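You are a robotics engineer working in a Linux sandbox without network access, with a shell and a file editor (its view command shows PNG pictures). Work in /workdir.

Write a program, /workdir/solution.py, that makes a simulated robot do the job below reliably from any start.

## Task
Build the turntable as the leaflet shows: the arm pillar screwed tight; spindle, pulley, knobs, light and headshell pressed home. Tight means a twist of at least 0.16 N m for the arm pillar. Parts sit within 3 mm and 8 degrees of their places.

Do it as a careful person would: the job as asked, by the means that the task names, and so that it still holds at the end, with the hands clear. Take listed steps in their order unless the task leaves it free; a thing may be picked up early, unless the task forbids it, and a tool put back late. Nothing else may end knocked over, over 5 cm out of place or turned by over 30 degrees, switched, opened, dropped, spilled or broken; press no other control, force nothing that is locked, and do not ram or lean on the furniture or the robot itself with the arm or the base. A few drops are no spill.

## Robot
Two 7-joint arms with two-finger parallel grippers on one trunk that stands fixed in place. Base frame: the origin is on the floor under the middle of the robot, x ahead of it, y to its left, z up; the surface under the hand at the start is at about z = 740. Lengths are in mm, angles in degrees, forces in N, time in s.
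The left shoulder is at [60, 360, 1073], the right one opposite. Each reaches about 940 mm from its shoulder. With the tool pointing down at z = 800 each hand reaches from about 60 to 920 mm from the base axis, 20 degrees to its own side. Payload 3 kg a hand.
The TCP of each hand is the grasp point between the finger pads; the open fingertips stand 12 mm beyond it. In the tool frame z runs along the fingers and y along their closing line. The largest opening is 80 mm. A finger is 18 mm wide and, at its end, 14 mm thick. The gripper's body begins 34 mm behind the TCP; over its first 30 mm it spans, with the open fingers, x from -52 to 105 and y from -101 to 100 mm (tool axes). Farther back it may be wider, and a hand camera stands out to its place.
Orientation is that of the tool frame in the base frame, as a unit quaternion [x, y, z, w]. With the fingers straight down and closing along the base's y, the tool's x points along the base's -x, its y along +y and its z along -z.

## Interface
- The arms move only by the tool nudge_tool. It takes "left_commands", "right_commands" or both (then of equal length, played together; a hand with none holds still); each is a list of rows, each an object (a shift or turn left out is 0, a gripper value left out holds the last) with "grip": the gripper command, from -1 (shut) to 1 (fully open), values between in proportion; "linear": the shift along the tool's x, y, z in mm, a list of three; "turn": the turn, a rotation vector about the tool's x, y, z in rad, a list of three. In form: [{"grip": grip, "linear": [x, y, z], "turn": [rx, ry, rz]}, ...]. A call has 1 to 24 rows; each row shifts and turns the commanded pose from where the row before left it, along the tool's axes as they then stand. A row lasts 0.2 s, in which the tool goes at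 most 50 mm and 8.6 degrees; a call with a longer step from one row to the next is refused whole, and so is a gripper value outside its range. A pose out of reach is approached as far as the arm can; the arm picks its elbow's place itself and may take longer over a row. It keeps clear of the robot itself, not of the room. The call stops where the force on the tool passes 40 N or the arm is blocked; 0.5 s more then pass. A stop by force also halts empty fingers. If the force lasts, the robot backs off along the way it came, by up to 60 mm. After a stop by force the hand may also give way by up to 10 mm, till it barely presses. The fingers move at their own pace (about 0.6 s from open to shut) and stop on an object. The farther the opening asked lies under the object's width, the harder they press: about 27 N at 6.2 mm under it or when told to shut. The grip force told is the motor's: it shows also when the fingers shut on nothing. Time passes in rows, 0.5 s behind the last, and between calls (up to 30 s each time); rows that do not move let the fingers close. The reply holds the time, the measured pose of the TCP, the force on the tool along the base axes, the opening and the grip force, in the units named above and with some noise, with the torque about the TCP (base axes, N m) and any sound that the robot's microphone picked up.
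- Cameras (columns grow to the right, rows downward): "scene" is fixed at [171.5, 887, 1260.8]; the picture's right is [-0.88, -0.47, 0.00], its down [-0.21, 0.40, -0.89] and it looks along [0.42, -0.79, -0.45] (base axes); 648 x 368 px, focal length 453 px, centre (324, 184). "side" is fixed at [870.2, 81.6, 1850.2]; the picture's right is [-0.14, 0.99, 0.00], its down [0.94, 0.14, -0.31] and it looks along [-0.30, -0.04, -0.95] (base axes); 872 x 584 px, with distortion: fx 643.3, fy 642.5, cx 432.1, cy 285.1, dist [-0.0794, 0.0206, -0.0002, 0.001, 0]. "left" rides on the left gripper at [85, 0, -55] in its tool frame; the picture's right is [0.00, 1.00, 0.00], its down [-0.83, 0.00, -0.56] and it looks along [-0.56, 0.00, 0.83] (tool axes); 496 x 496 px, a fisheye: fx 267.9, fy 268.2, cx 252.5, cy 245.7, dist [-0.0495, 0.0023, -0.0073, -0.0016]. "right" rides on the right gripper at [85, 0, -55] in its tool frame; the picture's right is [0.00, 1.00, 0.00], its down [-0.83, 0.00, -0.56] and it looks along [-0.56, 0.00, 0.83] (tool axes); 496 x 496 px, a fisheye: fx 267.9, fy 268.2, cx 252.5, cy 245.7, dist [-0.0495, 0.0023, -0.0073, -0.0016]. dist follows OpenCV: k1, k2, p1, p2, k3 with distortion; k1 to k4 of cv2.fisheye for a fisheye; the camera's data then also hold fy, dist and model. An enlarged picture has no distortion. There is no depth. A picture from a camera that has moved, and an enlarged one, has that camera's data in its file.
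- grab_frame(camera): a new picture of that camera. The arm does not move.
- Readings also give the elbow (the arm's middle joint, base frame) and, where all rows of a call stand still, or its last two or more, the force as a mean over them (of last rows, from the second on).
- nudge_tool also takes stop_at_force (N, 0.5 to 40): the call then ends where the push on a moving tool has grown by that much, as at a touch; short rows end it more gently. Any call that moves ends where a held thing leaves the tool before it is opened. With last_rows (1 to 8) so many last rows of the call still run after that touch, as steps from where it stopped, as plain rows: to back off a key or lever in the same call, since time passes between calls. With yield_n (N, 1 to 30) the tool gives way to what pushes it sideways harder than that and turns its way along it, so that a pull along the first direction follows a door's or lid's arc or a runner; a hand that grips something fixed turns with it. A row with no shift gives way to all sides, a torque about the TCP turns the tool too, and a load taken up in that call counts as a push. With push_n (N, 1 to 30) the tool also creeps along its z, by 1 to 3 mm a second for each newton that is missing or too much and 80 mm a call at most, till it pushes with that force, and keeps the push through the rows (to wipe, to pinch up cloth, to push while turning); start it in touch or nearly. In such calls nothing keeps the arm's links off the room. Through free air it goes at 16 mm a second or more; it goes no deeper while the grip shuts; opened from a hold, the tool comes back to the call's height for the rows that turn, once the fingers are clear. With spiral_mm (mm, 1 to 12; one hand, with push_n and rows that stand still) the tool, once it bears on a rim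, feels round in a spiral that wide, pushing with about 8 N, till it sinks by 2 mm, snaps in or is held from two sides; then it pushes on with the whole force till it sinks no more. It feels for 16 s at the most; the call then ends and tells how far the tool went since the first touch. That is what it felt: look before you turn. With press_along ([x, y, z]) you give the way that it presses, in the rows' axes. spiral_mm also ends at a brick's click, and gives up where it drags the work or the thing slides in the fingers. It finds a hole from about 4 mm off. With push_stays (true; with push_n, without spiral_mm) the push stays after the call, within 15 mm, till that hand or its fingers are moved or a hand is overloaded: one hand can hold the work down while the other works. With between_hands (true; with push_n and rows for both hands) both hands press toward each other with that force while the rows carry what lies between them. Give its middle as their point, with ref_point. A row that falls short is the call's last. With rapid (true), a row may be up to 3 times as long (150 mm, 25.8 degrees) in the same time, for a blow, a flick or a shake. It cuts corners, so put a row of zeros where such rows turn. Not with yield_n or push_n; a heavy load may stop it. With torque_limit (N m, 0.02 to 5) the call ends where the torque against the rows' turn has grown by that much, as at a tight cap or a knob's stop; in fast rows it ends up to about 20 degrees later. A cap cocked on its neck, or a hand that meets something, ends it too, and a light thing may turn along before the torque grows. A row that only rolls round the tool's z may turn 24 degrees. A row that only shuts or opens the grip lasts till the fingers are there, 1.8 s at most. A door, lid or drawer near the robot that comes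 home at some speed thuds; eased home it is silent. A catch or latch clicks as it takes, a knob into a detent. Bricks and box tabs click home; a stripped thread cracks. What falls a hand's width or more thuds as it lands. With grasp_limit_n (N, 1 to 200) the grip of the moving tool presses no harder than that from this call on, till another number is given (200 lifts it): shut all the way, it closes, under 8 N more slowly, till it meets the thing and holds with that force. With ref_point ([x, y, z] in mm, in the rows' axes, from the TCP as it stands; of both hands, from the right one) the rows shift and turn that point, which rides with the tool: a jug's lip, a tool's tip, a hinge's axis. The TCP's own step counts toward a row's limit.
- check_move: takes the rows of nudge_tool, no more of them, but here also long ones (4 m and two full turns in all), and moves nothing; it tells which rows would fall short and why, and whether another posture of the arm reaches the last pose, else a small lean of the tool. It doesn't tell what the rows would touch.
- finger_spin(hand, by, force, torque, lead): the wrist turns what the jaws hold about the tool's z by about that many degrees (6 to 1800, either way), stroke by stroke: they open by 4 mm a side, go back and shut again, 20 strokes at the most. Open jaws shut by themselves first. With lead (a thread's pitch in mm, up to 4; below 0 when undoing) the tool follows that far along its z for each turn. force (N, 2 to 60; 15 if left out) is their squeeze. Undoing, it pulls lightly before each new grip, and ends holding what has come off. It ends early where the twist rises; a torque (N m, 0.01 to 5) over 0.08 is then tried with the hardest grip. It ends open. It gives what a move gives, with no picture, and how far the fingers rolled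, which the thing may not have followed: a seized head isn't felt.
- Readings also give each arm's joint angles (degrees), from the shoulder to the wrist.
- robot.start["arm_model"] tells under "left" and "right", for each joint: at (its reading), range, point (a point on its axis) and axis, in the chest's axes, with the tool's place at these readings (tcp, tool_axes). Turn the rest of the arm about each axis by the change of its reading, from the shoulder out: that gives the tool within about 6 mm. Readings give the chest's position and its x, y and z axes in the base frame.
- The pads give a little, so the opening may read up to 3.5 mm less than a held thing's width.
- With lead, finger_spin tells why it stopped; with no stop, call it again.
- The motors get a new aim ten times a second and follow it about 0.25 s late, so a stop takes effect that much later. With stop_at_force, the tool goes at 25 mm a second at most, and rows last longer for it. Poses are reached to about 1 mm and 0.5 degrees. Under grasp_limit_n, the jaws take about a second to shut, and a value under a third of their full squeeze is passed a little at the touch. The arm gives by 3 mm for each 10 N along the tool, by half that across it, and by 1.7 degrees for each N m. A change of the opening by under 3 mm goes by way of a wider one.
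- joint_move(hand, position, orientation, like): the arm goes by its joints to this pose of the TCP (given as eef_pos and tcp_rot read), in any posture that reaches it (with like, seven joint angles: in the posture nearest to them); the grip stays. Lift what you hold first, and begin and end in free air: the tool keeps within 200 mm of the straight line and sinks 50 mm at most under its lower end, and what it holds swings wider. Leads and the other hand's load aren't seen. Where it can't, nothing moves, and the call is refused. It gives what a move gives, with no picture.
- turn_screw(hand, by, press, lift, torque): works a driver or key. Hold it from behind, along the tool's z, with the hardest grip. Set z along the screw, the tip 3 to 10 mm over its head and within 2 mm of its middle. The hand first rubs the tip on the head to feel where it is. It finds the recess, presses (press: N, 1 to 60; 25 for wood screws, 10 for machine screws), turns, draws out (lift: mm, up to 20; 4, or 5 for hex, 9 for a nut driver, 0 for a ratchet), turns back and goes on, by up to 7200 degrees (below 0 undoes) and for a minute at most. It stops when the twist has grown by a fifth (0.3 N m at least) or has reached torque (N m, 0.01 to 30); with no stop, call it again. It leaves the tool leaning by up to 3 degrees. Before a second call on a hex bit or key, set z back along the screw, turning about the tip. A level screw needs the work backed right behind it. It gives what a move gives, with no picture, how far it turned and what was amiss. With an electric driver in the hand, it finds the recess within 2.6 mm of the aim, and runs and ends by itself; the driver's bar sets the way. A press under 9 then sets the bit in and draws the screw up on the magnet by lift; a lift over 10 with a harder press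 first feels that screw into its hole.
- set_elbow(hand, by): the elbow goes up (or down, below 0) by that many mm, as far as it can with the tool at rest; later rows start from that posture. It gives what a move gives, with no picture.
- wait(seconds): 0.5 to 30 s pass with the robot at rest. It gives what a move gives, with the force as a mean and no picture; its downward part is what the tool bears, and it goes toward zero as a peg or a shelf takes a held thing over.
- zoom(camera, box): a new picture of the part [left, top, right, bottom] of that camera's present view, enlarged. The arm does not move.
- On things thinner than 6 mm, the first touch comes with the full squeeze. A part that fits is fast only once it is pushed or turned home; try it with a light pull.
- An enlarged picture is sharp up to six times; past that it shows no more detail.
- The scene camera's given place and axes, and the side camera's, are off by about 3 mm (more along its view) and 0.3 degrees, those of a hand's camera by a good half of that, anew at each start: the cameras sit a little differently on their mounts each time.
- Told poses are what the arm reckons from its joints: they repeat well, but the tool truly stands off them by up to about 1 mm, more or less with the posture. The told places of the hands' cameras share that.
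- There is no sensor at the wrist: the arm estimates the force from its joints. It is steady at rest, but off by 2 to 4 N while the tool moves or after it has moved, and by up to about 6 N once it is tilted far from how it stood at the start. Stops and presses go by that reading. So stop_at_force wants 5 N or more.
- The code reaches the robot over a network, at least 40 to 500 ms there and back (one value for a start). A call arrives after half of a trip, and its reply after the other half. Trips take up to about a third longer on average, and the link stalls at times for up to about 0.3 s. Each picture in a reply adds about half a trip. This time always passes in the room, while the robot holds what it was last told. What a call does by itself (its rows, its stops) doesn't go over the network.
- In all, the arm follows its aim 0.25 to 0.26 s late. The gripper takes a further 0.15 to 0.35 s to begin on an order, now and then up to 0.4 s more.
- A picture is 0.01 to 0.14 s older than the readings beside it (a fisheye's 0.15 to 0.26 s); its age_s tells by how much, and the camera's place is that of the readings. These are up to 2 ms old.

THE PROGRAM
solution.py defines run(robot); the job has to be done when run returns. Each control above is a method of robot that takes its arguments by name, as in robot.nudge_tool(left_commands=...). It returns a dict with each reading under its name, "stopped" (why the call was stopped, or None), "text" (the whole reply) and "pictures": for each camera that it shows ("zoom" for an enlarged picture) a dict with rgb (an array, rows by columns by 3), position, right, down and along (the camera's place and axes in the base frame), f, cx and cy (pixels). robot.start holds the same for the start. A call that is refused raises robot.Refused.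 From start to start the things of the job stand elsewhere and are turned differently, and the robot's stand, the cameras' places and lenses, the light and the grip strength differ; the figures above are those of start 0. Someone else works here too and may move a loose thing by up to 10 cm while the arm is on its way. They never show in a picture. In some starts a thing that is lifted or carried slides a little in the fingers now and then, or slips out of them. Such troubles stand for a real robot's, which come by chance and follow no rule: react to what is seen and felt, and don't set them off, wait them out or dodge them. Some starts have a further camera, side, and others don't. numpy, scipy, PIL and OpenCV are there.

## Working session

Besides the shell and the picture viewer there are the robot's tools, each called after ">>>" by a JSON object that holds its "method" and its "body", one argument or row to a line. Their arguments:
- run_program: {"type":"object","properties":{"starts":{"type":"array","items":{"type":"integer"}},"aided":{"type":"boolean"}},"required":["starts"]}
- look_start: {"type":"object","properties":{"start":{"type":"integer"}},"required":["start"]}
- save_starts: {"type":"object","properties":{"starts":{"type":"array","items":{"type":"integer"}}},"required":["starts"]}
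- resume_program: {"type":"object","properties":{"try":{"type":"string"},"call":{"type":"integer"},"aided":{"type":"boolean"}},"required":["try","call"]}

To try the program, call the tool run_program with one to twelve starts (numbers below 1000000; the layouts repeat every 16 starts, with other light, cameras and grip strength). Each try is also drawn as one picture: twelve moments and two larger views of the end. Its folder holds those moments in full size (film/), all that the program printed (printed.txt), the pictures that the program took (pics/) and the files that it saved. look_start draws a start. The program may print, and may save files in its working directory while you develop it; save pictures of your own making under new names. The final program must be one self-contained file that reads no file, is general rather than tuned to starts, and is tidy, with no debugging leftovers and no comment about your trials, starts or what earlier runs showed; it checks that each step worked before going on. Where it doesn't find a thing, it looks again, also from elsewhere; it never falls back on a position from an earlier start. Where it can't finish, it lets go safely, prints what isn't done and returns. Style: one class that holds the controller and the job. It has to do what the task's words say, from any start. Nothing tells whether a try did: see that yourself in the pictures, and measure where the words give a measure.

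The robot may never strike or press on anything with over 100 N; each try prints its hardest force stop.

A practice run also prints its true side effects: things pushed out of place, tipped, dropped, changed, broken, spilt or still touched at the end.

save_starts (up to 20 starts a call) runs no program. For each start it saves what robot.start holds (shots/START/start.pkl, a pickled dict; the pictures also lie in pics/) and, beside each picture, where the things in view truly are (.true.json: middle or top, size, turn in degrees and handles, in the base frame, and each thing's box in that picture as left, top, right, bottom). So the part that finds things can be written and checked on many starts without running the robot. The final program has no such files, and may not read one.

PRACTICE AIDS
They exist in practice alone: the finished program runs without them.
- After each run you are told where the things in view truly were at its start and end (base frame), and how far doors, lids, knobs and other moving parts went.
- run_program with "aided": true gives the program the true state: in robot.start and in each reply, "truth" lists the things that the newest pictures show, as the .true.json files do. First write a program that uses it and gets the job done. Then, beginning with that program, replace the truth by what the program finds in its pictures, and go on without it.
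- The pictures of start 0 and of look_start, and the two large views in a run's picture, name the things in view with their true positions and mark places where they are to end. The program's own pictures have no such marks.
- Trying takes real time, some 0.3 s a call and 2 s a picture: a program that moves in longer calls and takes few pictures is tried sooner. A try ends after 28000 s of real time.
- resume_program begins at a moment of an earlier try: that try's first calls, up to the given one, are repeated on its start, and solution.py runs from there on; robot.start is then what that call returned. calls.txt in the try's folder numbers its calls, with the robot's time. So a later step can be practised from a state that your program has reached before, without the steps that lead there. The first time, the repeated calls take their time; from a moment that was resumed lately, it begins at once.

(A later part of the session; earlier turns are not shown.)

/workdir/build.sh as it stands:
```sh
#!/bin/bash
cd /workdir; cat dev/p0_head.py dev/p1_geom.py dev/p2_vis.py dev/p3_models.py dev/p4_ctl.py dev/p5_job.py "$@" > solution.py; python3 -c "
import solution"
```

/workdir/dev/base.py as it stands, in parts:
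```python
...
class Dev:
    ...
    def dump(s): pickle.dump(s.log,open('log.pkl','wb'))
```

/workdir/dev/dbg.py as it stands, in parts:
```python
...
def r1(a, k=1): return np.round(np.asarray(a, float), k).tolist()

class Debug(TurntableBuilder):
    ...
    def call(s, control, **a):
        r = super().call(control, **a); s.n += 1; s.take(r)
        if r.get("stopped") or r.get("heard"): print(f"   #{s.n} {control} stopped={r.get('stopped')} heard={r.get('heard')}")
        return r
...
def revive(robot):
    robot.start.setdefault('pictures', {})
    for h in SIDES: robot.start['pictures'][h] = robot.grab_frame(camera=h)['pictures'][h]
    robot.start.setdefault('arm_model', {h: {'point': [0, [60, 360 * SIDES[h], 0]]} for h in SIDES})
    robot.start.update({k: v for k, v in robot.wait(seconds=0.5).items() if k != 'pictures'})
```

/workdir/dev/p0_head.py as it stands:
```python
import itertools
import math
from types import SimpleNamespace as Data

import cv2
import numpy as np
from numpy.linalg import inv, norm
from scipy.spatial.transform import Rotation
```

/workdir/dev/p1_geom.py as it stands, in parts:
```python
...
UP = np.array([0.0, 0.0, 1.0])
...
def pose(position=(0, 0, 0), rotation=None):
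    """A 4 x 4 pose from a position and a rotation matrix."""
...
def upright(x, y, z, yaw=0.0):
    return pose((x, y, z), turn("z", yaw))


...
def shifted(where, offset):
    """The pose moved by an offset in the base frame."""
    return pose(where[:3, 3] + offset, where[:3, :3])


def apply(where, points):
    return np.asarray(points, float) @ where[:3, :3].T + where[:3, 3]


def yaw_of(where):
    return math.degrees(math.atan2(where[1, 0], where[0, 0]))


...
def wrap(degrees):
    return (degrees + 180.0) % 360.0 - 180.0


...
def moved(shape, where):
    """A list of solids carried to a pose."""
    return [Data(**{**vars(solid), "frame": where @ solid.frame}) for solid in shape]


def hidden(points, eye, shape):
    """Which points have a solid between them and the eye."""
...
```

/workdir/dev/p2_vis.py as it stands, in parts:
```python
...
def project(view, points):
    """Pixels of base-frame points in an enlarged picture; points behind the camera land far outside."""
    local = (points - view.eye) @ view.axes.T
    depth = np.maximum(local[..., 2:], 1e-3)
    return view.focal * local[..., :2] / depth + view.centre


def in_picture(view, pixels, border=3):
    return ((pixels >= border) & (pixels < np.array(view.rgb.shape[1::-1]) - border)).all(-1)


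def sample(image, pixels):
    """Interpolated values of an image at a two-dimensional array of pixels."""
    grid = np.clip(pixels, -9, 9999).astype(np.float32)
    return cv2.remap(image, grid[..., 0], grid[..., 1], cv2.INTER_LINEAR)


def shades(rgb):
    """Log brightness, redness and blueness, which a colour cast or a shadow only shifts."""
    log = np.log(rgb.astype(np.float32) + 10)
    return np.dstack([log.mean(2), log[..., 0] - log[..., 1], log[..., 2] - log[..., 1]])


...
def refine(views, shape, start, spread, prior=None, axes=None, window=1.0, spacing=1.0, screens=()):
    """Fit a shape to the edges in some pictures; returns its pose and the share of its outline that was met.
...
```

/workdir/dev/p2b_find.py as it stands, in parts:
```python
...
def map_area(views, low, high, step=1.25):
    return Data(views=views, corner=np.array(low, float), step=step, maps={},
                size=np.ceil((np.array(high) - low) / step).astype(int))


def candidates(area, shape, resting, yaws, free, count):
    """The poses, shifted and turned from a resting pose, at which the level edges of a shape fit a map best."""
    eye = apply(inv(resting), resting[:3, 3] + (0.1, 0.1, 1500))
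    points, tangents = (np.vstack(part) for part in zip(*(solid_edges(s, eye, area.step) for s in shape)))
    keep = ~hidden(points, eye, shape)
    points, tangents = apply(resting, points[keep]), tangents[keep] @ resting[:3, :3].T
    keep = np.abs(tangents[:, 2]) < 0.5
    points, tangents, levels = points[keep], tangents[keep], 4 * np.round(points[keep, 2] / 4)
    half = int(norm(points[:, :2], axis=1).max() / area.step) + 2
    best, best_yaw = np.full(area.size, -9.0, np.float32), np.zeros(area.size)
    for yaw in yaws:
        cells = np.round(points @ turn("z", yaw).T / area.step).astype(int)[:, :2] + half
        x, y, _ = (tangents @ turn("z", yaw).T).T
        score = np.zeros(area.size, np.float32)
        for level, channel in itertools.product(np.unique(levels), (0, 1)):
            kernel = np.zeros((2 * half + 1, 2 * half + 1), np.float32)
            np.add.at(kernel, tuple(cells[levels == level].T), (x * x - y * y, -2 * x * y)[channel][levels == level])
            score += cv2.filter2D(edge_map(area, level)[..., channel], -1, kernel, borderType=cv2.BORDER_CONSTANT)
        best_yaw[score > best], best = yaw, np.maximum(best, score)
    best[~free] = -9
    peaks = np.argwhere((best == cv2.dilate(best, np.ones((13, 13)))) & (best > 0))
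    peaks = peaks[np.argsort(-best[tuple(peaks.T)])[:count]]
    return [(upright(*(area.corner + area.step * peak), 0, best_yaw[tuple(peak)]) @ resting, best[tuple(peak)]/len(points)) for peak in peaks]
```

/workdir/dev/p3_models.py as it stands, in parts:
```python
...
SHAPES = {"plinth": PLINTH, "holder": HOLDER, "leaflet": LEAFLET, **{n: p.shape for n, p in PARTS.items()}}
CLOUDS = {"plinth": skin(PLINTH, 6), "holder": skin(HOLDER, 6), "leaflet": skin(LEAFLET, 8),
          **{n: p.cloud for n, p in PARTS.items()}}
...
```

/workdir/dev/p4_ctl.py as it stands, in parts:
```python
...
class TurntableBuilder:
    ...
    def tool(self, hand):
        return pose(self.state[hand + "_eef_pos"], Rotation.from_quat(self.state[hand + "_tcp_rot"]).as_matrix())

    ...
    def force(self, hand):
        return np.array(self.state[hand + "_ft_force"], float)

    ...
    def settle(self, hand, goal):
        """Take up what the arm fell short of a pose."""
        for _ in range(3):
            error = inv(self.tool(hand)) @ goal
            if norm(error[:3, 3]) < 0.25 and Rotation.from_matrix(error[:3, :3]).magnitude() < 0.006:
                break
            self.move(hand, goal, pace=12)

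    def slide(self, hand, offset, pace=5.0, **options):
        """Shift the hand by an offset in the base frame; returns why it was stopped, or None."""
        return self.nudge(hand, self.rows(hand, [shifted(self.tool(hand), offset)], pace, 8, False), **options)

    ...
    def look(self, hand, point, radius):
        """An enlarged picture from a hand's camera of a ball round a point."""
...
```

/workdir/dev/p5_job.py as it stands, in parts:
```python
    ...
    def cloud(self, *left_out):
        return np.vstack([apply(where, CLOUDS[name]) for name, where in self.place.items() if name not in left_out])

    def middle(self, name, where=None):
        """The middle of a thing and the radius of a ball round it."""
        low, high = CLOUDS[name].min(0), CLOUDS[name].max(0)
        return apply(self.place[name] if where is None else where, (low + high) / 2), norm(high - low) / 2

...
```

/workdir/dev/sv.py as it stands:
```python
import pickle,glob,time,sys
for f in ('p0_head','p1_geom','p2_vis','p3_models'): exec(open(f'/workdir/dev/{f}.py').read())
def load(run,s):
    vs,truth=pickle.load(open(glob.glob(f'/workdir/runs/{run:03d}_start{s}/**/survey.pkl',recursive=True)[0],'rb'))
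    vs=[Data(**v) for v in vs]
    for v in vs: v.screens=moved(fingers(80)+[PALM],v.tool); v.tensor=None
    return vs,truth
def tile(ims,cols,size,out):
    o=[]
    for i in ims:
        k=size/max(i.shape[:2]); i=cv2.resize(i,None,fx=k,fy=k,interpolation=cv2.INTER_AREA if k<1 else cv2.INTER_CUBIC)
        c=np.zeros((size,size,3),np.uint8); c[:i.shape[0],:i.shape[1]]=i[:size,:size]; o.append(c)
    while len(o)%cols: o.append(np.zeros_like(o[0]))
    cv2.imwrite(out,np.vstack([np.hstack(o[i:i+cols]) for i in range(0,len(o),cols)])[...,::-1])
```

```bash
cd /workdir && sed -i 's/ @ resting, best\[tuple(peak)\]\/len(points)) for peak in peaks\]/ @ resting for peak in peaks]/; s/return \[(upright(\*(area.corner/return [upright(*(area.corner/' dev/p2b_find.py && cat >> dev/p2b_find.py <<'EOF'


def best_views(views, middle, radius, count):
    """The pictures that show a ball most sharply, one from each standpoint."""
    chosen = []
    for view in sorted(views, key=lambda v: norm(v.eye - middle) * max(norm(v.eye - middle), 1) / v.focal):
        border = min(radius * view.focal / norm(view.eye - middle), 25)
        if in_picture(view, project(view, middle), border) and not hidden(middle[None], view.eye, view.screens)[0] \
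                and all(norm(view.eye - other.eye) > 5 for other in chosen):
            chosen.append(view)
    return chosen[:count]


def colour_of(views, shape, where, cloud, screens):
    """The median shades of what the pictures show of a placed shape."""
    points = apply(where, cloud[::1 + len(cloud) // 300] * (0.85, 0.85, 1))
    found = [np.zeros((0, 3))]
    for view in views:
        pixels = project(view, points)
        pixels = pixels[in_picture(view, pixels) & ~hidden(points, view.eye, view.screens + screens)]
        if len(pixels):
            found.append(shades(sample(view.rgb, pixels[None]))[0])
    return np.median(np.vstack(found), 0) if len(found) > 1 else np.full(3, 99.0)
EOF
cat > dev/sv2.py <<'EOF'
exec(open('/workdir/dev/sv.py').read()); exec(open('/workdir/dev/p2b_find.py').read())
R={}
for s in (0,2,4,6,9,12):
    vs,t=load(14,s); t0=time.time()
    area=map_area(vs,(230,-540),(1080,700)); big=map_area(vs,(230,-540),(1080,700),2.5)
    for n in SHAPES:
        if n in('arm rest','tonearm'): continue
        z={'plinth':784,'holder':760}.get(n,740)
        large=n in('plinth','holder','leaflet','platter'); A=big if large else area
        yaws={'plinth':range(0,360,2),'holder':range(0,360,3),'leaflet':range(-130,-50,2),'headshell':range(0,360,12),'counterweight':range(0,180,12)}.get(n,(0,))
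        c=candidates(A,SHAPES[n],pose((0,0,z)),yaws,np.ones(A.size,bool),2 if large and n!='leaflet' else 12)
        if n in('plinth','holder'): c+=[w@upright(0,0,0,180) for w in c]
        sc=[x for m in ('plinth','holder','leaflet','platter') if m!=n for x in moved(SHAPES[m],t[m])] if not large else []
        res=[]
        for w in c:
            lo,hi=CLOUDS[n].min(0),CLOUDS[n].max(0); mid=apply(w,(lo+hi)/2 if n!='leaflet' else (0,30,50)); rad=norm(hi-lo)/2
            v=best_views(vs,mid,rad,3) if not large else [x for x in vs if in_picture(x,project(x,apply(w,CLOUDS[n][::20]))).mean()>.15]
            if not v: continue
            w2,sh=refine(v,SHAPES[n],w,(4,4,.3,.1,.1,5 if len(yaws)>1 else .01),window=3 if large else 1.5,spacing=5 if large else 1.5,screens=sc)
            col=colour_of(v,SHAPES[n],w2,CLOUDS[n],sc)
            res.append((norm(w2[:2,3]-t[n][:2,3])+(0 if len(yaws)<2 else abs(wrap(yaw_of(w2)-yaw_of(t[n]))) if n!='counterweight' else 0),sh,col,w2))
        R.setdefault(n,[]).append((s,res))
    print(s,time.time()-t0)
pickle.dump(R,open('/workdir/dev/R.pkl','wb'))
for n,L in R.items():
    print(n)
    for s,res in L:
        res.sort(key=lambda r:r[0]); a=res[0]; b=sorted([r for r in res if r[0]>9],key=lambda r:-r[1])[:2]
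        print(f"  {s}: d{a[0]:.1f} {a[1]:.2f} {np.round(a[2],2)} | "+' | '.join(f"{r[1]:.2f} {np.round(r[2],1)}" for r in b))
EOF
python3 dev/sv2.py
```

```text
0 42.95108389854431
2 42.13192534446716
4 37.78375434875488
6 35.02194571495056
9 35.887468099594116
12 38.63254523277283
plinth
  0: d1.5 0.73 [ 4.38 -0.42 -0.06] | 0.43 [ 4.4 -0.4 -0.1] | 0.12 [ 4.8  0.2 -0.3]
  2: d0.4 0.70 [ 4.39 -0.46 -0.02] | 0.38 [ 4.4 -0.5 -0. ] | 0.21 [ 4.4 -0.4 -0. ]
  4: d0.3 0.72 [ 4.35 -0.5  -0.03] | 0.43 [ 4.3 -0.5 -0. ] | 0.27 [ 4.4 -0.5 -0. ]
  6: d1.0 0.76 [ 4.39 -0.47 -0.04] | 0.43 [ 4.4 -0.5 -0. ] | 0.21 [ 4.4 -0.5 -0. ]
  9: d0.7 0.72 [ 4.43 -0.5  -0.02] | 0.43 [ 4.4 -0.5 -0. ] | 0.12 [ 4.9  0.1 -0.3]
  12: d1.2 0.68 [ 4.42 -0.48 -0.02] | 0.37 [ 4.4 -0.5 -0. ] | 0.20 [ 4.4 -0.5 -0. ]
holder
  0: d1.7 0.81 [ 4.54  0.22 -0.34] | 0.71 [ 4.5  0.2 -0.3] | 0.21 [ 4.6  0.1 -0.1]
  2: d0.7 0.79 [ 4.57  0.21 -0.32] | 0.70 [ 4.6  0.2 -0.3] | 0.42 [ 4.7  0.1 -0.1]
  4: d1.0 0.70 [ 4.56  0.21 -0.35] | 0.60 [ 4.6  0.2 -0.4] | 0.35 [ 4.6  0.  -0.1]
  6: d1.8 0.77 [ 4.58  0.19 -0.34] | 0.66 [ 4.6  0.2 -0.3] | 0.21 [ 4.6  0.  -0.1]
  9: d1.2 0.75 [ 4.53  0.2  -0.31] | 0.63 [ 4.5  0.2 -0.3] | 0.47 [ 4.7  0.  -0.1]
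  12: d1.9 0.72 [ 4.5   0.19 -0.29] | 0.64 [ 4.5  0.2 -0.3] | 0.33 [ 4.5  0.  -0. ]
leaflet
  0: d4.6 0.96 [ 4.65  0.08 -0.12] | 0.47 [ 4.8  0.2 -0.3] | 0.44 [ 4.8  0.2 -0.3]
  2: d6.5 0.77 [ 4.67  0.05 -0.08] | 0.49 [ 5.   0.1 -0.3] | 0.45 [ 4.8  0.2 -0.3]
  4: d3.7 0.97 [ 4.65  0.02 -0.1 ] | 0.90 [ 4.7  0.  -0.1] | 0.54 [ 4.6  0.1 -0.3]
  6: d1.8 0.96 [ 4.65  0.04 -0.09] | 0.49 [ 5.   0.1 -0.3] | 0.47 [ 5.   0.1 -0.3]
  9: d2.7 0.87 [ 4.67  0.04 -0.07] | 0.48 [ 4.9  0.1 -0.3] | 0.44 [ 5.   0.1 -0.3]
  12: d4.8 0.79 [ 4.67  0.03 -0.07] | 0.99 [ 4.5  0.1 -0.2] | 0.47 [ 5.   0.1 -0.2]
motor pulley
  0: d1.4 0.71 [ 4.11  0.35 -0.85] | 0.70 [ 4.6  0.1 -0.1] | 0.45 [ 4.2  1.  -0.2]
  2: d0.7 0.71 [ 4.21  0.31 -0.78] | 0.57 [ 5.2  0.1 -0.1] | 0.56 [ 4.6  0.1 -0.1]
  4: d1.5 0.71 [ 4.1   0.27 -0.82] | 0.65 [ 4.3  0.1 -0.1] | 0.55 [ 5.   0.  -0.1]
  6: d0.8 0.77 [ 4.21  0.29 -0.81] | 0.61 [ 4.5  0.1 -0.1] | 0.46 [ 4.7  0.1 -0.1]
  9: d1.4 0.73 [ 4.22  0.27 -0.77] | 0.65 [ 4.5  0.1 -0.1] | 0.42 [ 4.1  0.9 -0.2]
  12: d2.0 0.77 [ 4.25  0.3  -0.81] | 0.62 [ 4.4  0.1 -0.1] | 0.41 [ 4.3  0.3 -1.1]
idler wheel
  0: d0.5 0.93 [ 4.27  0.67 -0.24] | 0.42 [ 4.3  0.3 -1.1] | 0.35 [ 4.1  1.  -0.2]
  2: d1.8 0.92 [ 4.29  0.61 -0.18] | 0.35 [ 4.4  0.3 -1. ] | 0.32 [ 5.   0.1 -0.1]
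  4: d1.3 0.91 [ 4.18  0.58 -0.19] | 0.39 [ 4.2  0.2 -1.1] | 0.32 [ 4.9  0.1 -0.1]
  6: d0.1 0.87 [ 4.23  0.62 -0.2 ] | 0.48 [ 4.4  0.2 -0.8] | 0.39 [ 4.4  0.2 -1.1]
  9: d1.6 0.87 [ 4.33  0.6  -0.17] | 0.35 [ 4.4  0.2 -1.1] | 0.30 [ 5.   0.1 -0.1]
  12: d1.7 0.91 [ 4.19  0.62 -0.19] | 0.40 [ 4.4  0.3 -1.1] | 0.35 [ 4.1  0.9 -0.1]
spindle
  0: d1.5 0.59 [ 4.52  0.15 -0.24] | 0.28 [ 4.8  0.1 -0.2] | 0.25 [ 3.6  0.1 -0.1]
  2: d1.9 0.43 [ 4.4   0.13 -0.23] | 0.30 [ 4.8  0.1 -0.1] | 0.28 [ 3.5  0.1 -0.1]
  4: d0.8 0.62 [ 4.42  0.13 -0.28] | 0.35 [ 3.6  0.1 -0.1] | 0.32 [ 3.8  0.  -0.1]
  6: d1.7 0.65 [ 4.64  0.09 -0.21] | 0.30 [ 3.6  0.1 -0.1] | 0.30 [ 4.8  0.1 -0.1]
  9: d0.7 0.55 [ 4.5   0.09 -0.14] | 0.31 [ 3.7  0.1 -0.1] | 0.26 [ 4.9  0.1 -0.1]
  12: d2.0 0.54 [ 4.41  0.11 -0.21] | 0.28 [ 4.8  0.1 -0.1] | 0.27 [ 3.5  0.1 -0.1]
stylus light
  0: d2.0 0.53 [ 4.75  0.15 -0.26] | 0.27 [ 4.   0.1 -0.1] | 0.25 [ 4.8  0.1 -0.2]
  2: d1.9 0.67 [ 4.64  0.13 -0.26] | 0.26 [ 3.9  0.  -0.1] | 0.25 [ 4.8  0.1 -0.1]
  4: d1.0 0.64 [ 4.61  0.18 -0.3 ] | 0.32 [ 4.   0.  -0.1] | 0.24 [ 4.   0.  -0.1]
  6: d0.6 0.68 [ 4.69  0.12 -0.27] | 0.30 [ 4.   0.  -0.1] | 0.25 [ 4.7  0.  -0.1]
  9: d0.8 0.64 [ 4.69  0.13 -0.25] | 0.27 [ 4.  0. -0.] | 0.24 [ 4.6  0.1 -0.1]
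  12: d1.8 0.63 [ 4.7   0.11 -0.22] | 0.37 [ 5.   0.1 -0.1] | 0.27 [ 4.6  0.  -0. ]
pitch knob
  0: d1.9 0.76 [ 4.21  0.96 -0.21] | 0.71 [ 4.5  0.2 -0.1] | 0.67 [ 5.2  0.1 -0.1]
  2: d0.8 0.80 [ 4.27  0.85 -0.19] | 0.75 [ 5.1  0.1 -0.1] | 0.47 [ 4.3  0.3 -1.1]
  4: d1.3 0.66 [ 4.03  0.87 -0.22] | 0.63 [ 4.9  0.  -0.1] | 0.56 [ 4.1  0.2 -1.1]
  6: d1.5 0.77 [ 4.21  0.89 -0.2 ] | 0.49 [ 4.7  0.1 -0.1] | 0.41 [ 4.3  0.2 -1.1]
  9: d1.8 0.72 [ 4.14  0.88 -0.17] | 0.63 [ 5.1  0.1 -0.1] | 0.43 [ 4.4  0.3 -0.1]
  12: d1.8 0.77 [ 4.21  0.92 -0.19] | 0.64 [ 4.9  0.1 -0.1] | 0.55 [ 4.3  0.3 -0.1]
volume knob
  0: d0.8 0.67 [ 5.16  0.11 -0.13] | 0.76 [ 4.2  1.  -0.2] | 0.71 [ 4.5  0.2 -0.1]
  2: d1.4 0.75 [ 5.14  0.07 -0.08] | 0.80 [ 4.3  0.8 -0.2] | 0.47 [ 4.3  0.3 -1.1]
  4: d0.9 0.63 [ 4.89  0.03 -0.12] | 0.66 [ 4.   0.9 -0.2] | 0.56 [ 4.1  0.2 -1.1]
  6: d0.7 0.49 [ 4.71  0.07 -0.11] | 0.77 [ 4.2  0.9 -0.2] | 0.41 [ 4.3  0.2 -1.1]
  9: d1.4 0.63 [ 5.06  0.05 -0.08] | 0.72 [ 4.1  0.9 -0.2] | 0.43 [ 4.4  0.3 -0.1]
  12: d1.9 0.64 [ 4.94  0.07 -0.09] | 0.77 [ 4.2  0.9 -0.2] | 0.55 [ 4.3  0.3 -0.1]
arm pillar
  0: d1.8 0.61 [ 3.58  0.1  -0.11] | 0.39 [ 4.4  0.3 -1.1] | 0.29 [ 4.1  1.  -0.2]
  2: d1.2 0.79 [ 3.73  0.06 -0.08] | 0.40 [ 3.5  0.1 -0.1] | 0.35 [ 4.4  0.2 -1. ]
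  4: d0.5 0.64 [ 3.71  0.07 -0.1 ] | 0.43 [ 4.8  0.  -0.2] | 0.31 [ 3.5  0.1 -0.1]
  6: d0.7 0.72 [ 3.72  0.04 -0.08] | 0.41 [ 3.6  0.1 -0.1] | 0.35 [ 4.4  0.2 -1.1]
  9: d2.0 0.66 [ 3.65  0.05 -0.08] | 0.36 [ 4.4  0.2 -1. ] | 0.31 [ 4.2  0.9 -0.2]
  12: d1.7 0.71 [ 3.71  0.04 -0.04] | 0.41 [ 4.4  0.3 -1. ] | 0.33 [ 4.2  0.9 -0.2]
platter
  0: d0.8 0.80 [ 4.14  0.11 -0.08] | 0.16 [ 5.1  0.1 -0.1]
  2: d0.5 0.79 [ 4.2   0.06 -0.04] | 0.16 [ 5.1  0.1 -0.1]
  4: d2.1 0.71 [ 4.19  0.03 -0.06] | 0.21 [ 4.6  0.  -0.1]
  6: d0.2 0.81 [ 4.16  0.05 -0.06] | 0.16 [ 5.1  0.  -0.1]
  9: d2.5 0.76 [ 4.21  0.06 -0.05] | 0.14 [ 5.1  0.  -0.1]
  12: d2.0 0.81 [ 4.16  0.06 -0.03] | 0.17 [ 5.1  0.1 -0.1]
record weight
  0: d2.0 0.39 [ 4.09  0.28 -0.71] | 0.43 [ 4.6  0.3 -1. ] | 0.41 [ 4.3 -0.1  0.3]
  2: d1.7 0.61 [ 4.11  0.3  -0.79] | 0.47 [ 4.3  0.9 -0.2] | 0.46 [ 4.3 -0.1  0.4]
  4: d0.7 0.63 [ 4.22  0.31 -0.88] | 0.43 [ 4.3  0.2 -1. ] | 0.26 [ 3.8  0.1 -0.1]
  6: d0.8 0.71 [ 4.34  0.25 -0.82] | 0.43 [ 4.2  0.9 -0.2] | 0.43 [ 4.6  0.2 -1. ]
  9: d2.3 0.41 [ 4.19  0.27 -0.68] | 0.41 [ 4.3  0.9 -0.2] | 0.41 [ 4.3 -0.1  0.4]
  12: d2.8 0.60 [ 4.12  0.26 -0.74] | 0.45 [ 4.6  0.2 -1. ] | 0.43 [ 4.3  0.9 -0.2]
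headshell
  0: d1.9 0.55 [ 4.55  0.54 -0.56] | 0.42 [ 4.6  0.5 -0.4] | 0.25 [ 4.4  0.1 -0.2]
  2: d1.2 0.62 [ 4.55  0.54 -0.59] | 0.44 [ 4.6  0.5 -0.5] | 0.34 [ 4.1 -0.3 -0.1]
  4: d0.7 0.54 [ 4.52  0.56 -0.6 ] | 0.36 [ 4.5  0.5 -0.4] | 0.28 [ 3.7  0.1 -0.2]
  6: d1.7 0.57 [ 4.46  0.53 -0.58] | 0.39 [ 4.6  0.5 -0.6] | 0.28 [ 4.9  0.1 -0.1]
  9: d1.5 0.54 [ 4.64  0.51 -0.52] | 0.37 [ 4.6  0.5 -0.4] | 0.25 [ 4.1 -0.2 -0.1]
  12: d2.9 0.51 [ 4.61  0.51 -0.5 ] | 0.41 [ 4.7  0.5 -0.4] | 0.26 [ 4.8  0.1 -0.1]
counterweight
  0: d1.1 0.70 [ 4.38  0.07 -0.08] | 0.42 [ 4.2  0.3 -1.2] | 0.36 [ 4.2  0.2 -0.2]
  2: d0.7 0.77 [ 4.42  0.04 -0.06] | 0.55 [ 3.5  0.1 -0.1] | 0.39 [ 4.3  0.3 -1.1]
  4: d1.2 0.76 [ 4.26  0.09 -0.13] | 0.47 [ 4.1  0.2 -1.1] | 0.43 [ 4.6  0.2 -0.4]
  6: d1.4 0.70 [ 4.45  0.03 -0.08] | 0.40 [ 3.6  0.1 -0.1] | 0.39 [ 3.9  0.9 -0.1]
  9: d1.2 0.69 [ 4.42  0.04 -0.06] | 0.39 [ 4.1 -0.2  0.5] | 0.35 [ 3.9  1.  -0.1]
  12: d2.1 0.74 [ 4.44  0.04 -0.06] | 0.42 [ 4.3  0.3 -1.1] | 0.41 [ 3.9  1.  -0.1]
```

```bash
cd /workdir && cut -c1-170 runs/010_start3/printed.txt | grep -v "plinth near" | awk 'NR<=125' | sed 's/ at \[[^]]*\]//; s/yaw [-0-9.]* //' ; python3 - <<'EOF'
import pickle,numpy as np
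R=pickle.load(open('/workdir/dev/R.pkl','rb'))
for s,res in R['leaflet']:
    print(s,[(round(r[1],2),np.round(r[3][:2,3]).tolist(),round(np.degrees(np.arctan2(r[3][1,0],r[3][0,0])))) for r in res if r[1]>.52])
EOF
```

```text
   #3 f1 pads: share 0.96 d [-0.41, -0.21, 1.1] rot [0.0, -0.0, -0.0]
left [-0.41, 0.21, 1.1]
   #6 f2 pads: share 0.97 d [-0.06, -0.24, 2.93] rot [0.0, 0.0, -0.0]
right [-0.06, 0.23, 2.93]
['plinth', 'idler wheel', 'platter', 'record weight', 'arm rest', 'tonearm', 'counterweight', 'spindle', 'motor pulley', 'arm pillar', 'headshell', 'stylus light', 'volum
== motor pulley left 2.4 [-0.0, -0.0, 0.0] [-47.0, -0.0, 0.0] call 8
   #12 f3 motor pulley: share 0.72 d [-0.14, 0.19, -0.52] rot [0.0, 0.0, 0.0]
   #14 f4 motor pulley: share 0.67 d [-0.5, 0.1, 0.97] rot [0.0, -0.2, 0.0]
   #23 f5 held motor pulley: share 0.81 d [0.5, 0.04, 0.3] rot [-0.0, -0.1, 0.0]
   width 15.3 24.6
   #26 f6 plinth wide: share 0.82 d [0.17, 0.25, 0.61] rot [0.1, 0.1, -0.0]
   #27 f8 held motor pulley: share 0.76 d [-0.14, -0.0, 0.15] rot [0.0, 0.0, 0.0]
   f0 [ 0.7 -1.5  0.6]
   #42 nudge_tool stopped=None heard=snap
   #45 nudge_tool stopped=None heard=pop
   #46 nudge_tool stopped=None heard=snap
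    15.2:-0/0 12.8:-0/2 10.6:0/1 8.5:0/1 7.2:-0/2 5.1:-0/2 2.9:-0/2 1.5:1/1 0.4:3/2 0.4:9/4 0.2:10/5 -0.9:12/4 -0.9:17/6 -0.9:22/8 -0.9:25/10
   #53 nudge_tool stopped=None heard=pop
   #55 nudge_tool stopped=None heard=snap
   #56 nudge_tool stopped=None heard=pop
    pull -0.9:21 -0.9:17 -0.9:12 -0.9:8 -0.9:3 -0.9:0 0.8:-1 2.4:-2
   #65 nudge_tool stopped=None heard=snap
   #67 f9 seated motor pulley: share 0.90 d [-0.34, 0.3, 0.72] rot [-0.1, -0.3, -0.0]
    truth rel [-0.0, -0.1, 1.0] plinth [595.0, 69.0, 783.0]
== idler wheel left 0.8 [-15.0, -0.0, 0.0] [-47.0, -0.1, -0.0] call 67
   #70 f10 idler wheel: share 0.68 d [-1.68, 0.51, 2.2] rot [0.0, -0.1, -0.0]
   #72 f11 idler wheel: share 0.51 d [-0.16, 0.07, 0.24] rot [0.0, 0.1, -0.0]
   #81 f12 held idler wheel: share 0.53 d [0.29, -0.1, 0.04] rot [-0.1, -0.6, -0.0]
   width 39.0 25.0
   #85 f13 plinth wide: share 0.84 d [0.16, 0.05, 0.94] rot [0.1, 0.1, -0.5]
   #86 f15 held idler wheel: share 0.42 d [-0.36, 0.24, 0.14] rot [0.1, 1.3, 0.0]
   f0 [ 0.5 -1.  -0.3]
    17.5:2/1 15.3:1/0 14.6:3/3 14.5:7/4 14.0:8/3 12.8:10/3 11.2:11/3 9.3:12/4
   #105 f16 seated idler wheel: share 0.04 d [-0.08, 0.02, -0.21] rot [0.1, 0.1, -0.0]
    truth rel [1.9, 1.4, 3.0] plinth [595.0, 69.0, 783.0]
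== spindle right 2.1 [15.0, -0.0, 0.0] [57.5, 0.0, 0.2] call 105
   #109 f17 spindle: share 0.62 d [-0.33, 0.24, -0.43] rot [0.6, 0.2, -0.0]
   #111 f18 spindle: share 0.40 d [0.64, 0.18, -0.9] rot [0.2, -0.1, -0.0]
   #120 f19 held spindle: share 0.44 d [-0.84, 0.14, -1.43] rot [0.1, 0.2, -0.0]
   width 6.8 25.0
   #124 f20 plinth wide: share 0.73 d [-0.25, -0.46, -1.41] rot [-0.1, 0.5, 0.5]
   #125 f22 held spindle: share 0.47 d [0.24, -0.05, -0.06] rot [-0.0, 1.3, -0.0]
   f0 [-0.2 -1.  -1.1]
   #142 nudge_tool stopped=None heard=snap
    18.6:-0/1 17.2:0/2 15.0:1/1 12.8:1/2 11.8:4/1 10.9:5/2 7.7:3/1 7.2:5/2 6.4:8/2 5.7:10/3 4.9:11/2 2.7:10/2 0.9:10/2 0.8:14/3 0.7:17/5 0.3:21/7 0.3:23/9 0.3:27/11
    pull 0.3:25 0.3:21 0.3:18 0.3:14 0.3:10 0.3:7 0.3:3 0.3:-1
   #165 f23 seated spindle: share 0.50 d [-0.86, 0.06, 0.98] rot [0.4, 0.1, -0.0]
    truth rel [0.7, -0.4, 1.0] plinth [595.0, 69.0, 783.0]
== stylus light right 0.8 [45.0, -0.0, 0.0] [58.0, -0.3, 0.6] call 165
   #168 f24 stylus light: share 0.82 d [-0.32, -0.44, 0.58] rot [0.1, 0.1, -0.0]
   #170 f25 stylus light: share 0.82 d [-0.01, 0.23, 0.27] rot [0.1, -0.0, -0.0]
   #179 f26 held stylus light: share 0.80 d [0.75, -0.03, 0.11] rot [0.3, -0.3, 0.0]
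   width 13.4 25.3
   #183 f27 plinth wide: share 0.79 d [0.8, 0.38, -1.4] rot [-0.1, -0.4, 0.1]
   #184 f29 held stylus light: share 0.74 d [0.08, 0.12, 0.13] rot [-0.2, 0.2, -0.0]
   f0 [-0.4 -1.  -0.8]
   #198 nudge_tool stopped=None heard=snap
    14.9:0/0 12.9:1/0 10.9:2/1 8.7:2/1 8.0:4/0 6.9:7/1 6.0:8/1 2.8:7/1 2.5:10/3 2.4:15/4 2.3:19/6 1.9:22/6 1.6:24/6 -2.4:20/4 -2.4:23/5 -6.4:21/4
    pull -6.4:16 -6.4:11 -6.4:7 -6.4:3 -6.3:-2 -6.2:-4 -4.3:-6
   #224 f30 seated stylus light: share 0.53 d [-1.07, 0.03, 1.28] rot [0.2, 0.2, -0.0]
    truth rel [1.1, 0.7, 1.0] plinth [595.0, 69.0, 783.0]
== pitch knob left 2.3 [-0.0, -0.0, 0.0] [-76.9, 0.0, -0.2] call 224
   #228 f31 pitch knob: share 0.84 d [-0.42, -0.27, 0.35] rot [-0.0, 0.0, -0.0]
   #230 f32 pitch knob: share 0.54 d [-0.26, -0.15, 0.79] rot [-0.1, -0.0, 0.0]
   #239 f33 held pitch knob: share 0.73 d [-0.13, 0.08, 0.29] rot [0.2, 0.1, -0.0]
   width 18.3 25.2
   #243 f34 plinth wide: share 0.73 d [-0.96, 0.05, 2.56] rot [0.3, -0.2, -0.0]
   #244 f36 held pitch knob: share 0.67 d [-0.7, -0.03, 0.32] rot [0.2, -0.4, -0.0]
   f0 [-0.5 -1.9 -0.2]
   #259 nudge_tool stopped=None heard=snap
    16.1:1/1 14.0:0/1 12.1:1/1 10.3:0/1 8.0:1/1 6.0:2/0 3.8:1/0 2.0:1/1 0.2:1/2 0.2:5/4 0.1:10/5 0.1:15/8 -1.1:16/5 -2.6:16/6 -2.9:21/8 -3.0:26/9
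   #274 nudge_tool stopped=None heard=pop
    pull -3.1:22 -3.0:15 -3.0:12 -3.0:5 -3.0:3 -3.0:-2 -0.0:-0 2.2:-0
   #279 nudge_tool stopped=None heard=snap
   #285 f37 seated pitch knob: share 0.77 d [-0.45, 0.74, 0.93] rot [-0.0, -0.2, -0.0]
    truth rel [-0.1, -0.9, 1.0] plinth [595.0, 69.0, 783.0]
== volume knob left 0.9 [-15.0, -0.0, 0.0] [-46.9, -0.2, 0.2] call 285
   #288 f38 volume knob: share 0.82 d [-0.41, 0.38, 0.65] rot [0.1, 0.0, 0.0]
   #290 f39 volume knob: share 0.79 d [-0.26, 0.11, -0.02] rot [0.1, 0.1, -0.0]
   #299 f40 held volume knob: share 0.70 d [-0.72, -0.03, 0.23] rot [0.0, -0.1, -0.0]
   width 18.3 24.0
   #303 f41 plinth wide: share 0.71 d [0.1, -0.96, -1.13] rot [-0.4, 0.2, -0.8]
   #304 f43 held volume knob: share 0.69 d [-0.51, -0.0, 0.17] rot [0.1, -0.4, -0.0]
   f0 [-0.7 -2.7  0.2]
   #319 nudge_tool stopped=None heard=snap
    16.5:0/1 14.7:0/1 12.4:-1/1 11.2:2/2 7.6:0/2 6.3:1/1 4.2:1/0 2.4:1/0 1.2:3/2 1.2:8/3 1.2:13/5 0.0:15/7 -1.3:17/7 -1.3:19/7 -1.3:25/9
   #333 nudge_tool stopped=None heard=pop
    pull -1.3:22 -1.3:17 -1.3:12 -1.3:7 -1.3:2 -1.3:-3 2.0:0 4.2:-1
   #337 nudge_tool stopped=None heard=snap
   #344 f44 seated volume knob: share 0.81 d [-1.31, 0.53, 2.31] rot [0.2, 0.1, -0.0]
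    truth rel [-0.3, -0.2, 1.0] plinth [595.0, 69.0, 783.0]
== arm rest right 1.3 [5.0, -0.0, 0.0] [-2.7, -0.2, -0.1] call 344
   #348 f45 arm rest: share 0.53 d [-0.03, -0.06, -0.1] rot [0.2, 0.0, -1.9]
   #350 f46 arm rest: share 0.61 d [0.48, -0.01, -0.55] rot [-0.1, 0.1, -0.7]
   #358 f47 held arm rest: share 0.56 d [0.47, -0.04, -0.23] rot [0.0, 2.2, -0.2]
   width 7.5 25.2
   #361 f48 plinth wide: share 0.75 d [0.13, -0.95, 0.05] rot [0.4, 0.2, -0.4]
   #362 f50 held arm rest: share 0.72 d [-0.42, 0.06, -0.62] rot [-0.1, -1.8, 0.5]
   f0 [0.6 0.1 0.2]
    14.9:1/0 12.3:0/1 10.8:2/2 8.8:-0/1 6.9:1/2 4.8:-0/1 3.0:0/2 1.4:1/2 1.4:4/3 1.4:8/1 1.4:12/4
   #384 f51 seated arm rest: share 0.58 d [0.54, -0.14, -0.5] rot [-0.1, 0.3, -0.1]
    truth rel [-0.4, 0.5, 1.0] plinth [594.0, 69.0, 783.0]
== arm pillar right 0.8 [15.0, -0.0, 0.0] [27.9, -0.2, 0.5] call 384
   #387 f52 arm pillar: share 0.79 d [0.19, 0.01, -0.38] rot [0.1, -0.0, -0.0]
   #389 f53 arm pillar: share 0.75 d [0.12, 0.18, -0.27] rot [0.0, -0.0, 0.0]
   #398 f54 held arm pillar: share 0.58 d [0.09, 0.01, -0.7] rot [-0.2, -0.0, 0.0]
   width 17.2 25.3
   #402 f55 plinth wide: share 0.67 d [0.36, 0.71, -0.24] rot [-0.2, 0.2, -0.0]
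   #403 f57 held arm pillar: share 0.55 d [0.58, 0.14, -0.21] rot [-0.0, 1.9, 0.0]
   f0 [ 0.2  0.7 -0.9]
    14.8:0/1 13.0:-0/1 10.8:-1/1 9.5:-0/1 7.2:0/1 5.8:2/2 5.8:7/4 5.8:10/3 5.8:14/5
    spin 3.5 {'stopped': None, 'time': 574.7, 'fingers rolled': 1020.0, 'strokes': 7}
   #421 finger_spin stopped=it turns too hard, or the strokes slip, at about 0.22 N m heard=None
    spin 3.2 {'stopped': 'it turns too hard, or the strokes slip, at about 0.22 N m', 'time': 600.4, 'fingers rolled': 109.0, 'strokes': 3}
   #424 f58 seated arm pillar: share 0.48 d [0.38, -1.32, 0.63] rot [-0.5, 0.1, 0.0]
    truth rel [1.1, -0.4, 1.0] plinth [594.0, 69.0, 783.0]
== platter left 0.8 [-30.0, -0.0, 0.0] [-47.1, -0.5, -0.4] call 424
   #428 f59 platter: share 0.97 d [0.25, -0.08, 0.18] rot [0.2, -0.2, -0.0]
   #430 f60 platter: share 0.93 d [-0.02, -0.19, 0.5] rot [-0.1, 0.5, 0.0]
   #439 f61 held platter: share 0.88 d [0.3, -0.09, 0.91] rot [0.1, 0.2, -0.0]
   width 36.3 25.4
   #443 f62 plinth wide: share 0.89 d [-2.95, -1.39, -2.72] rot [0.3, -1.0, -1.2]
   #444 f64 held platter: share 0.86 d [0.11, -0.01, 0.09] rot [-0.1, 0.0, 0.0]
   f0 [-0.6 -2.1 -3.1]
    48.0:1/1 45.0:1/2 43.6:-0/1 41.5:-0/1 39.2:1/0 34.7:2/1 29.3:-1/1 24.8:0/2 19.6:1/0 14.4:0/1 9.6:0/2 4.7:1/2 2.4:0/0 0.7:-0/1 -1.7:0/1 -3.1:1/1 -5.5:1/0
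0 [(np.float64(0.96), [812.0, 53.0], -88)]
2 [(np.float64(0.77), [809.0, 90.0], -93)]
4 [(np.float64(0.54), [335.0, 23.0], -90), (np.float64(0.97), [912.0, 181.0], -90), (np.float64(0.9), [1062.0, 159.0], -90)]
6 [(np.float64(0.96), [813.0, 60.0], -90)]
9 [(np.float64(0.87), [809.0, 71.0], -92)]
12 [(np.float64(0.79), [792.0, 42.0], -88), (np.float64(0.99), [1029.0, 430.0], -90)]
```

```bash
cd /workdir && cat dev/t8.py; tail -12 runs/011_start3/printed.txt | cut -c1-300; sed -n '586,596p' runs/011_start3/calls.txt | cut -c1-200; cat runs/013_start3/printed.txt | cut -c1-200 | tail -20
```

```text
def run(robot):
    revive(robot); b = Debug(robot); h = "right"
    S = np.array([553., -28, 832]); print(r1(b.tool(h)[:3, 3]), b.force(h))
    R = hand_pose((0, 0, 0), -90, 50)
    b.move("left", shifted(R, S + (0, 60, 80) - apply(R, CAMERA_AT + 300 * CAMERA_ALONG)), shifted(R, S - apply(R, CAMERA_AT + 300 * CAMERA_ALONG)))
    way = -b.tool(h)[:3, 0]
    b.call("wait", seconds=.5); f0 = b.force(h); print(r1(b.tool(h)[:3, 3]), f0, r1(b.tool("left")[:3, 3]))
    def step(d, pic=True):
        b.nudge(h, [{"linear": (b.tool(h)[:3, :3].T @ d).tolist()}, {}, {}]); print(r1(b.tool(h)[:3, 3]), r1(b.force(h) - f0))
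        if pic: b.look("left", S, 20)
    b.look("left", S, 20)
    step(way * 4); step(way * 2); step(way * 1.5); step(way * 1.5)
    step(-way * 5, False)
    step(-UP * 1.0, False)
    step(way * 3.5); step(way * 2); step(way * 1.5)
    for i in range(5): step(way * 1.5, False)
   #57 f9 seated headshell: share 0.12 at [529.7, -27.0, 816.7] yaw -92.8 d [0.18, 0.37, -0.54] rot [0.2, -0.1, -0.3]
    truth rel [-6.1, -0.1, -33.1] plinth [602.0, 65.0, 784.0]
== counterweight right 1.2 [6.0, -0.0, 0.0] [-2.4, -0.0, 0.0] call 57
   #60 f10 counterweight: share 0.91 at [616.9, -288.0, 739.9] yaw -84.2 d [-0.11, 0.04, -0.07] rot [-0.0, 0.0, -0.2]
   #62 f11 counterweight: share 0.82 at [617.4, -287.6, 740.1] yaw -84.4 d [0.04, -0.11, 0.15] rot [0.1, 0.0, -0.2]
   #71 f12 held counterweight: share 0.86 at [617.5, -286.5, 740.1] yaw -84.2 d [0.07, 0.05, -0.03] rot [0.0, -0.4, -0.2]
   width 21.8 25.6
   #75 f13 plinth wide: share 0.37 at [599.7, 66.5, 784.1] yaw -91.8 d [4.43, -3.41, -0.01] rot [-0.0, 0.0, 0.6]
   #75 f14 plinth near: share 0.03 at [599.7, 66.4, 784.1] yaw -91.8 d [0.03, -0.13, 0.0] rot [0.0, -0.0, -0.0]
   #76 f15 held counterweight: share 0.93 at [709.4, -34.9, 856.4] yaw -92.8 d [-0.04, 0.01, -0.02] rot [0.1, 1.1, -0.1]
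   #78 nudge_tool stopped=stopped in row 7 (right hand): the force on the tool changed by as much as was asked; the commanded pose now lies on the row's line, as far along as the tool got heard=None
SETBACK the right hand was stopped: stopped in row 7 (right hand): the force on the tool changed by as much as was asked; the commanded pose now lies on the row's line, as far along as the tool got
586 801.2 s nudge_tool
587 802.1 s nudge_tool
588 802.9 s nudge_tool
589 803.7 s nudge_tool
590 804.9 s wait
591 805.0 s zoom
592 806.3 s nudge_tool
593 807.5 s nudge_tool
594 808.8 s nudge_tool
595 810.0 s nudge_tool
596 811.2 s nudge_tool
[510.1, -27.0, 832.5] [ 1.4  0.9 -0.9]
[510.1, -27.1, 832.5] [ 0.2  0.8 -1.5] [553.0, 173.5, 892.6]
[513.7, -27.4, 832.6] [0.0, -0.5, 0.2]
[515.6, -26.8, 832.3] [-0.6, -0.5, 0.0]
[516.6, -27.3, 832.2] [-3.5, -0.8, 0.5]
[516.7, -27.1, 831.9] [-6.7, -0.2, 1.5]
[514.0, -27.1, 831.9] [0.3, -0.2, 1.4]
[514.2, -27.0, 830.8] [0.3, -0.3, 1.8]
[516.9, -27.1, 831.2] [-0.2, -0.3, 1.7]
[519.0, -27.7, 831.4] [-2.4, -0.8, 2.0]
[519.9, -26.7, 831.6] [-3.7, -0.9, 1.8]
[521.0, -26.7, 831.2] [-5.5, -1.0, 3.2]
[521.7, -26.9, 831.4] [-7.1, -0.6, 2.6]
[523.7, -27.3, 831.2] [-4.7, -1.0, 2.5]
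   #23 nudge_tool stopped=None heard=snap
[525.3, -27.5, 831.2] [-4.9, -0.7, 2.4]
[525.4, -27.5, 831.1] [-9.0, -1.1, 3.2]
```

```bash
cd /workdir && cat > dev/t10.py <<'EOF'

def extra(r): return {k: v for k, v in r.items() if not k.startswith(("left", "right", "chest")) and k not in ("text", "truth", "pictures")}
def run(robot):
    revive(robot); b = Debug(robot); h = "right"
    T = b.tool(h); way = -T[:3, 0]; T = shifted(T, UP * -1.3 + way * 4)
    for dz, dy in ((1.8, 0), (-1.8, 0), (0, 2.2), (1.3, -1.5), (-2.5, 1)):
        b.settle(h, shifted(T, (0, dy, dz)))
        r = b.call("nudge_tool", right_commands=[{}, {}], push_n=8, spiral_mm=3, press_along=[-1, 0, 0])
        b.call("wait", seconds=.5)
        print(dz, dy, r1(b.tool(h)[:3, 3]), b.force(h), extra(r))
        b.look(h, b.tool(h)[:3, 3], 40)
        print("   ", r1(b.truth["plinth"][:3, 3]), r1(b.truth["headshell"][:3, 3]))
        b.slide(h, way * ((T[:3, 3] - b.tool(h)[:3, 3]) @ way - 2), 1.5); b.settle(h, T)
EOF
./build.sh dev/dbg.py dev/t10.py
```

```text
(no output)
```

>>> {"method": "resume_program", "body": {
  "try": "runs/011_start3",
  "call": 591,
  "aided": true
}}

```text
start 3: the program ran to its end; ended at 879 s after 51 calls; force stops 0; side effects: deck shell is still touched; picture: runs/015_start3/film.png
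truly, at the start (base frame, mm): turntable plinth middle [595.0, 68.0, 769.0], turned -92.0 degrees; idler wheel middle [734.0, 431.0, 747.0], turned 2.0 degrees; platter middle [587.0, 341.0, 760.0], turned -85.0 degrees; record weight middle [411.0, -289.0, 751.0], turned -94.0 degrees; arm rest middle [565.0, -132.0, 781.0], turned -85.0 degrees; tonearm middle [579.0, -191.0, 773.0], turned -85.0 degrees; counterweight middle [617.0, -289.0, 751.0], turned -84.0 degrees; spindle middle [842.0, -365.0, 776.0], turned 132.0 degrees; motor pulley middle [765.0, 38.0, 748.0], turned 16.0 degrees; arm pillar middle [644.0, -383.0, 766.0], turned -12.0 degrees; headshell middle [556.0, -290.0, 750.0], turned -70.0 degrees; stylus light middle [508.0, -247.0, 765.0], turned 0.0 degrees; volume knob middle [785.0, 423.0, 749.0], turned 45.0 degrees; pitch knob middle [793.0, 302.0, 749.0], turned 26.0 degrees; turntable parts holder middle [567.0, -162.0, 757.0], turned -85.0 degrees; leaflet middle [909.0, 48.0, 873.0], turned -92.0 degrees
truly, at the end (base frame, mm): turntable plinth middle [594.0, 69.0, 769.0], turned -92.0 degrees; platter middle [604.0, 109.0, 807.0], turned -103.0 degrees; record weight middle [604.0, 108.0, 838.0], turned -66.0 degrees; arm rest middle [573.0, -30.0, 805.0], turned -93.0 degrees; tonearm middle [618.0, -32.0, 831.0], turned -93.0 degrees; counterweight middle [617.0, -289.0, 751.0], turned -84.0 degrees; arm pillar middle [648.0, -33.0, 810.0], turned 13.0 degrees; headshell middle [518.0, -27.0, 828.0], turned -91.0 degrees; stylus light middle [505.0, 52.0, 799.0], turned 12.0 degrees; volume knob middle [520.0, 192.0, 793.0], turned 7.0 degrees; pitch knob middle [511.0, 10.0, 793.0], turned -42.0 degrees; turntable parts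 holder middle [567.0, -162.0, 757.0], turned -85.0 degrees; yellow filter middle [535.0, 555.0, 748.0], turned -90.0 degrees; red filter middle [565.0, 620.0, 748.0], turned -90.0 degrees; blue filter middle [535.0, 690.0, 748.0], turned -90.0 degrees; leaflet middle [909.0, 48.0, 873.0], turned -92.0 degrees
e', 'time': 812.2, 'the right tool went since the first touch': [5.0, -0.1, -1.1], 'heard': 'snap', 'stopped in row 2 (right hand)': 'it sank and bears again, or is held from two sides; the commanded pose is now the measured one'}
    [594.0, 69.0, 784.0] [529.0, -27.0, 817.0]
   #7 nudge_tool stopped=None heard=pop
   #14 nudge_tool stopped=stopped in row 2 (right hand): it sank and bears again, or is held from two sides; the commanded pose is now the measured one heard=snap
-1.8 0 [525.2, -26.9, 830.8] [-0.7 -0.1 -0.6] {'stopped': 'stopped in row 2 (right hand): it sank and bears again, or is held from two sides; the commanded pose is now the measured one', 'time': 824.4, 'the right tool went since the first touch': [8.0, -0.5, 1.0], 'heard': 'snap', 'stopped in row 2 (right hand)': 'it sank and bears again, or is held from two sides; the commanded pose is now the measured one'}
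    [594.0, 69.0, 784.0] [529.0, -27.0, 816.0]
   #17 nudge_tool stopped=None heard=pop
   #24 nudge_tool stopped=stopped in row 2 (right hand): it sank and bears again, or is held from two sides; the commanded pose is now the measured one heard=snap
0 2.2 [525.4, -25.0, 831.7] [ 0.4  0.2 -0.9] {'stopped': 'stopped in row 2 (right hand): it sank and bears again, or is held from two sides; the commanded pose is now the measured one', 'time': 836.5, 'the right tool went since the first touch': [4.7, -0.3, 0.2], 'heard': 'snap', 'stopped in row 2 (right hand)': 'it sank and bears again, or is held from two sides; the commanded pose is now the measured one'}
    [594.0, 69.0, 784.0] [529.0, -25.0, 817.0]
   #27 nudge_tool stopped=None heard=pop
   #32 nudge_tool stopped=stopped in row 2 (right hand): it sank and bears again, or is held from two sides; the commanded pose is now the measured one heard=snap
1.3 -1.5 [525.3, -27.6, 831.0] [ 0.7 -0.4 -0.3] {'stopped': 'stopped in row 2 (right hand): it sank and bears again, or is held from two sides; the commanded pose is now the measured one', 'time': 847.2, 'the right tool went since the first touch': [4.8, 0.6, -0.4], 'heard': 'snap', 'stopped in row 2 (right hand)': 'it sank and bears again, or is held from two sides; the commanded pose is now the measured one'}
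    [594.0, 69.0, 784.0] [529.0, -28.0, 816.0]
   #35 nudge_tool stopped=None heard=pop
-2.5 1 [516.9, -24.3, 825.7] [-6.5  1.8 -0.6] {'stopped': None, 'time': 873.4, 'the right tool went since the first touch': [0.2, 0.5, -2.5]}
    [594.0, 69.0, 784.0] [521.0, -25.0, 810.0]
```

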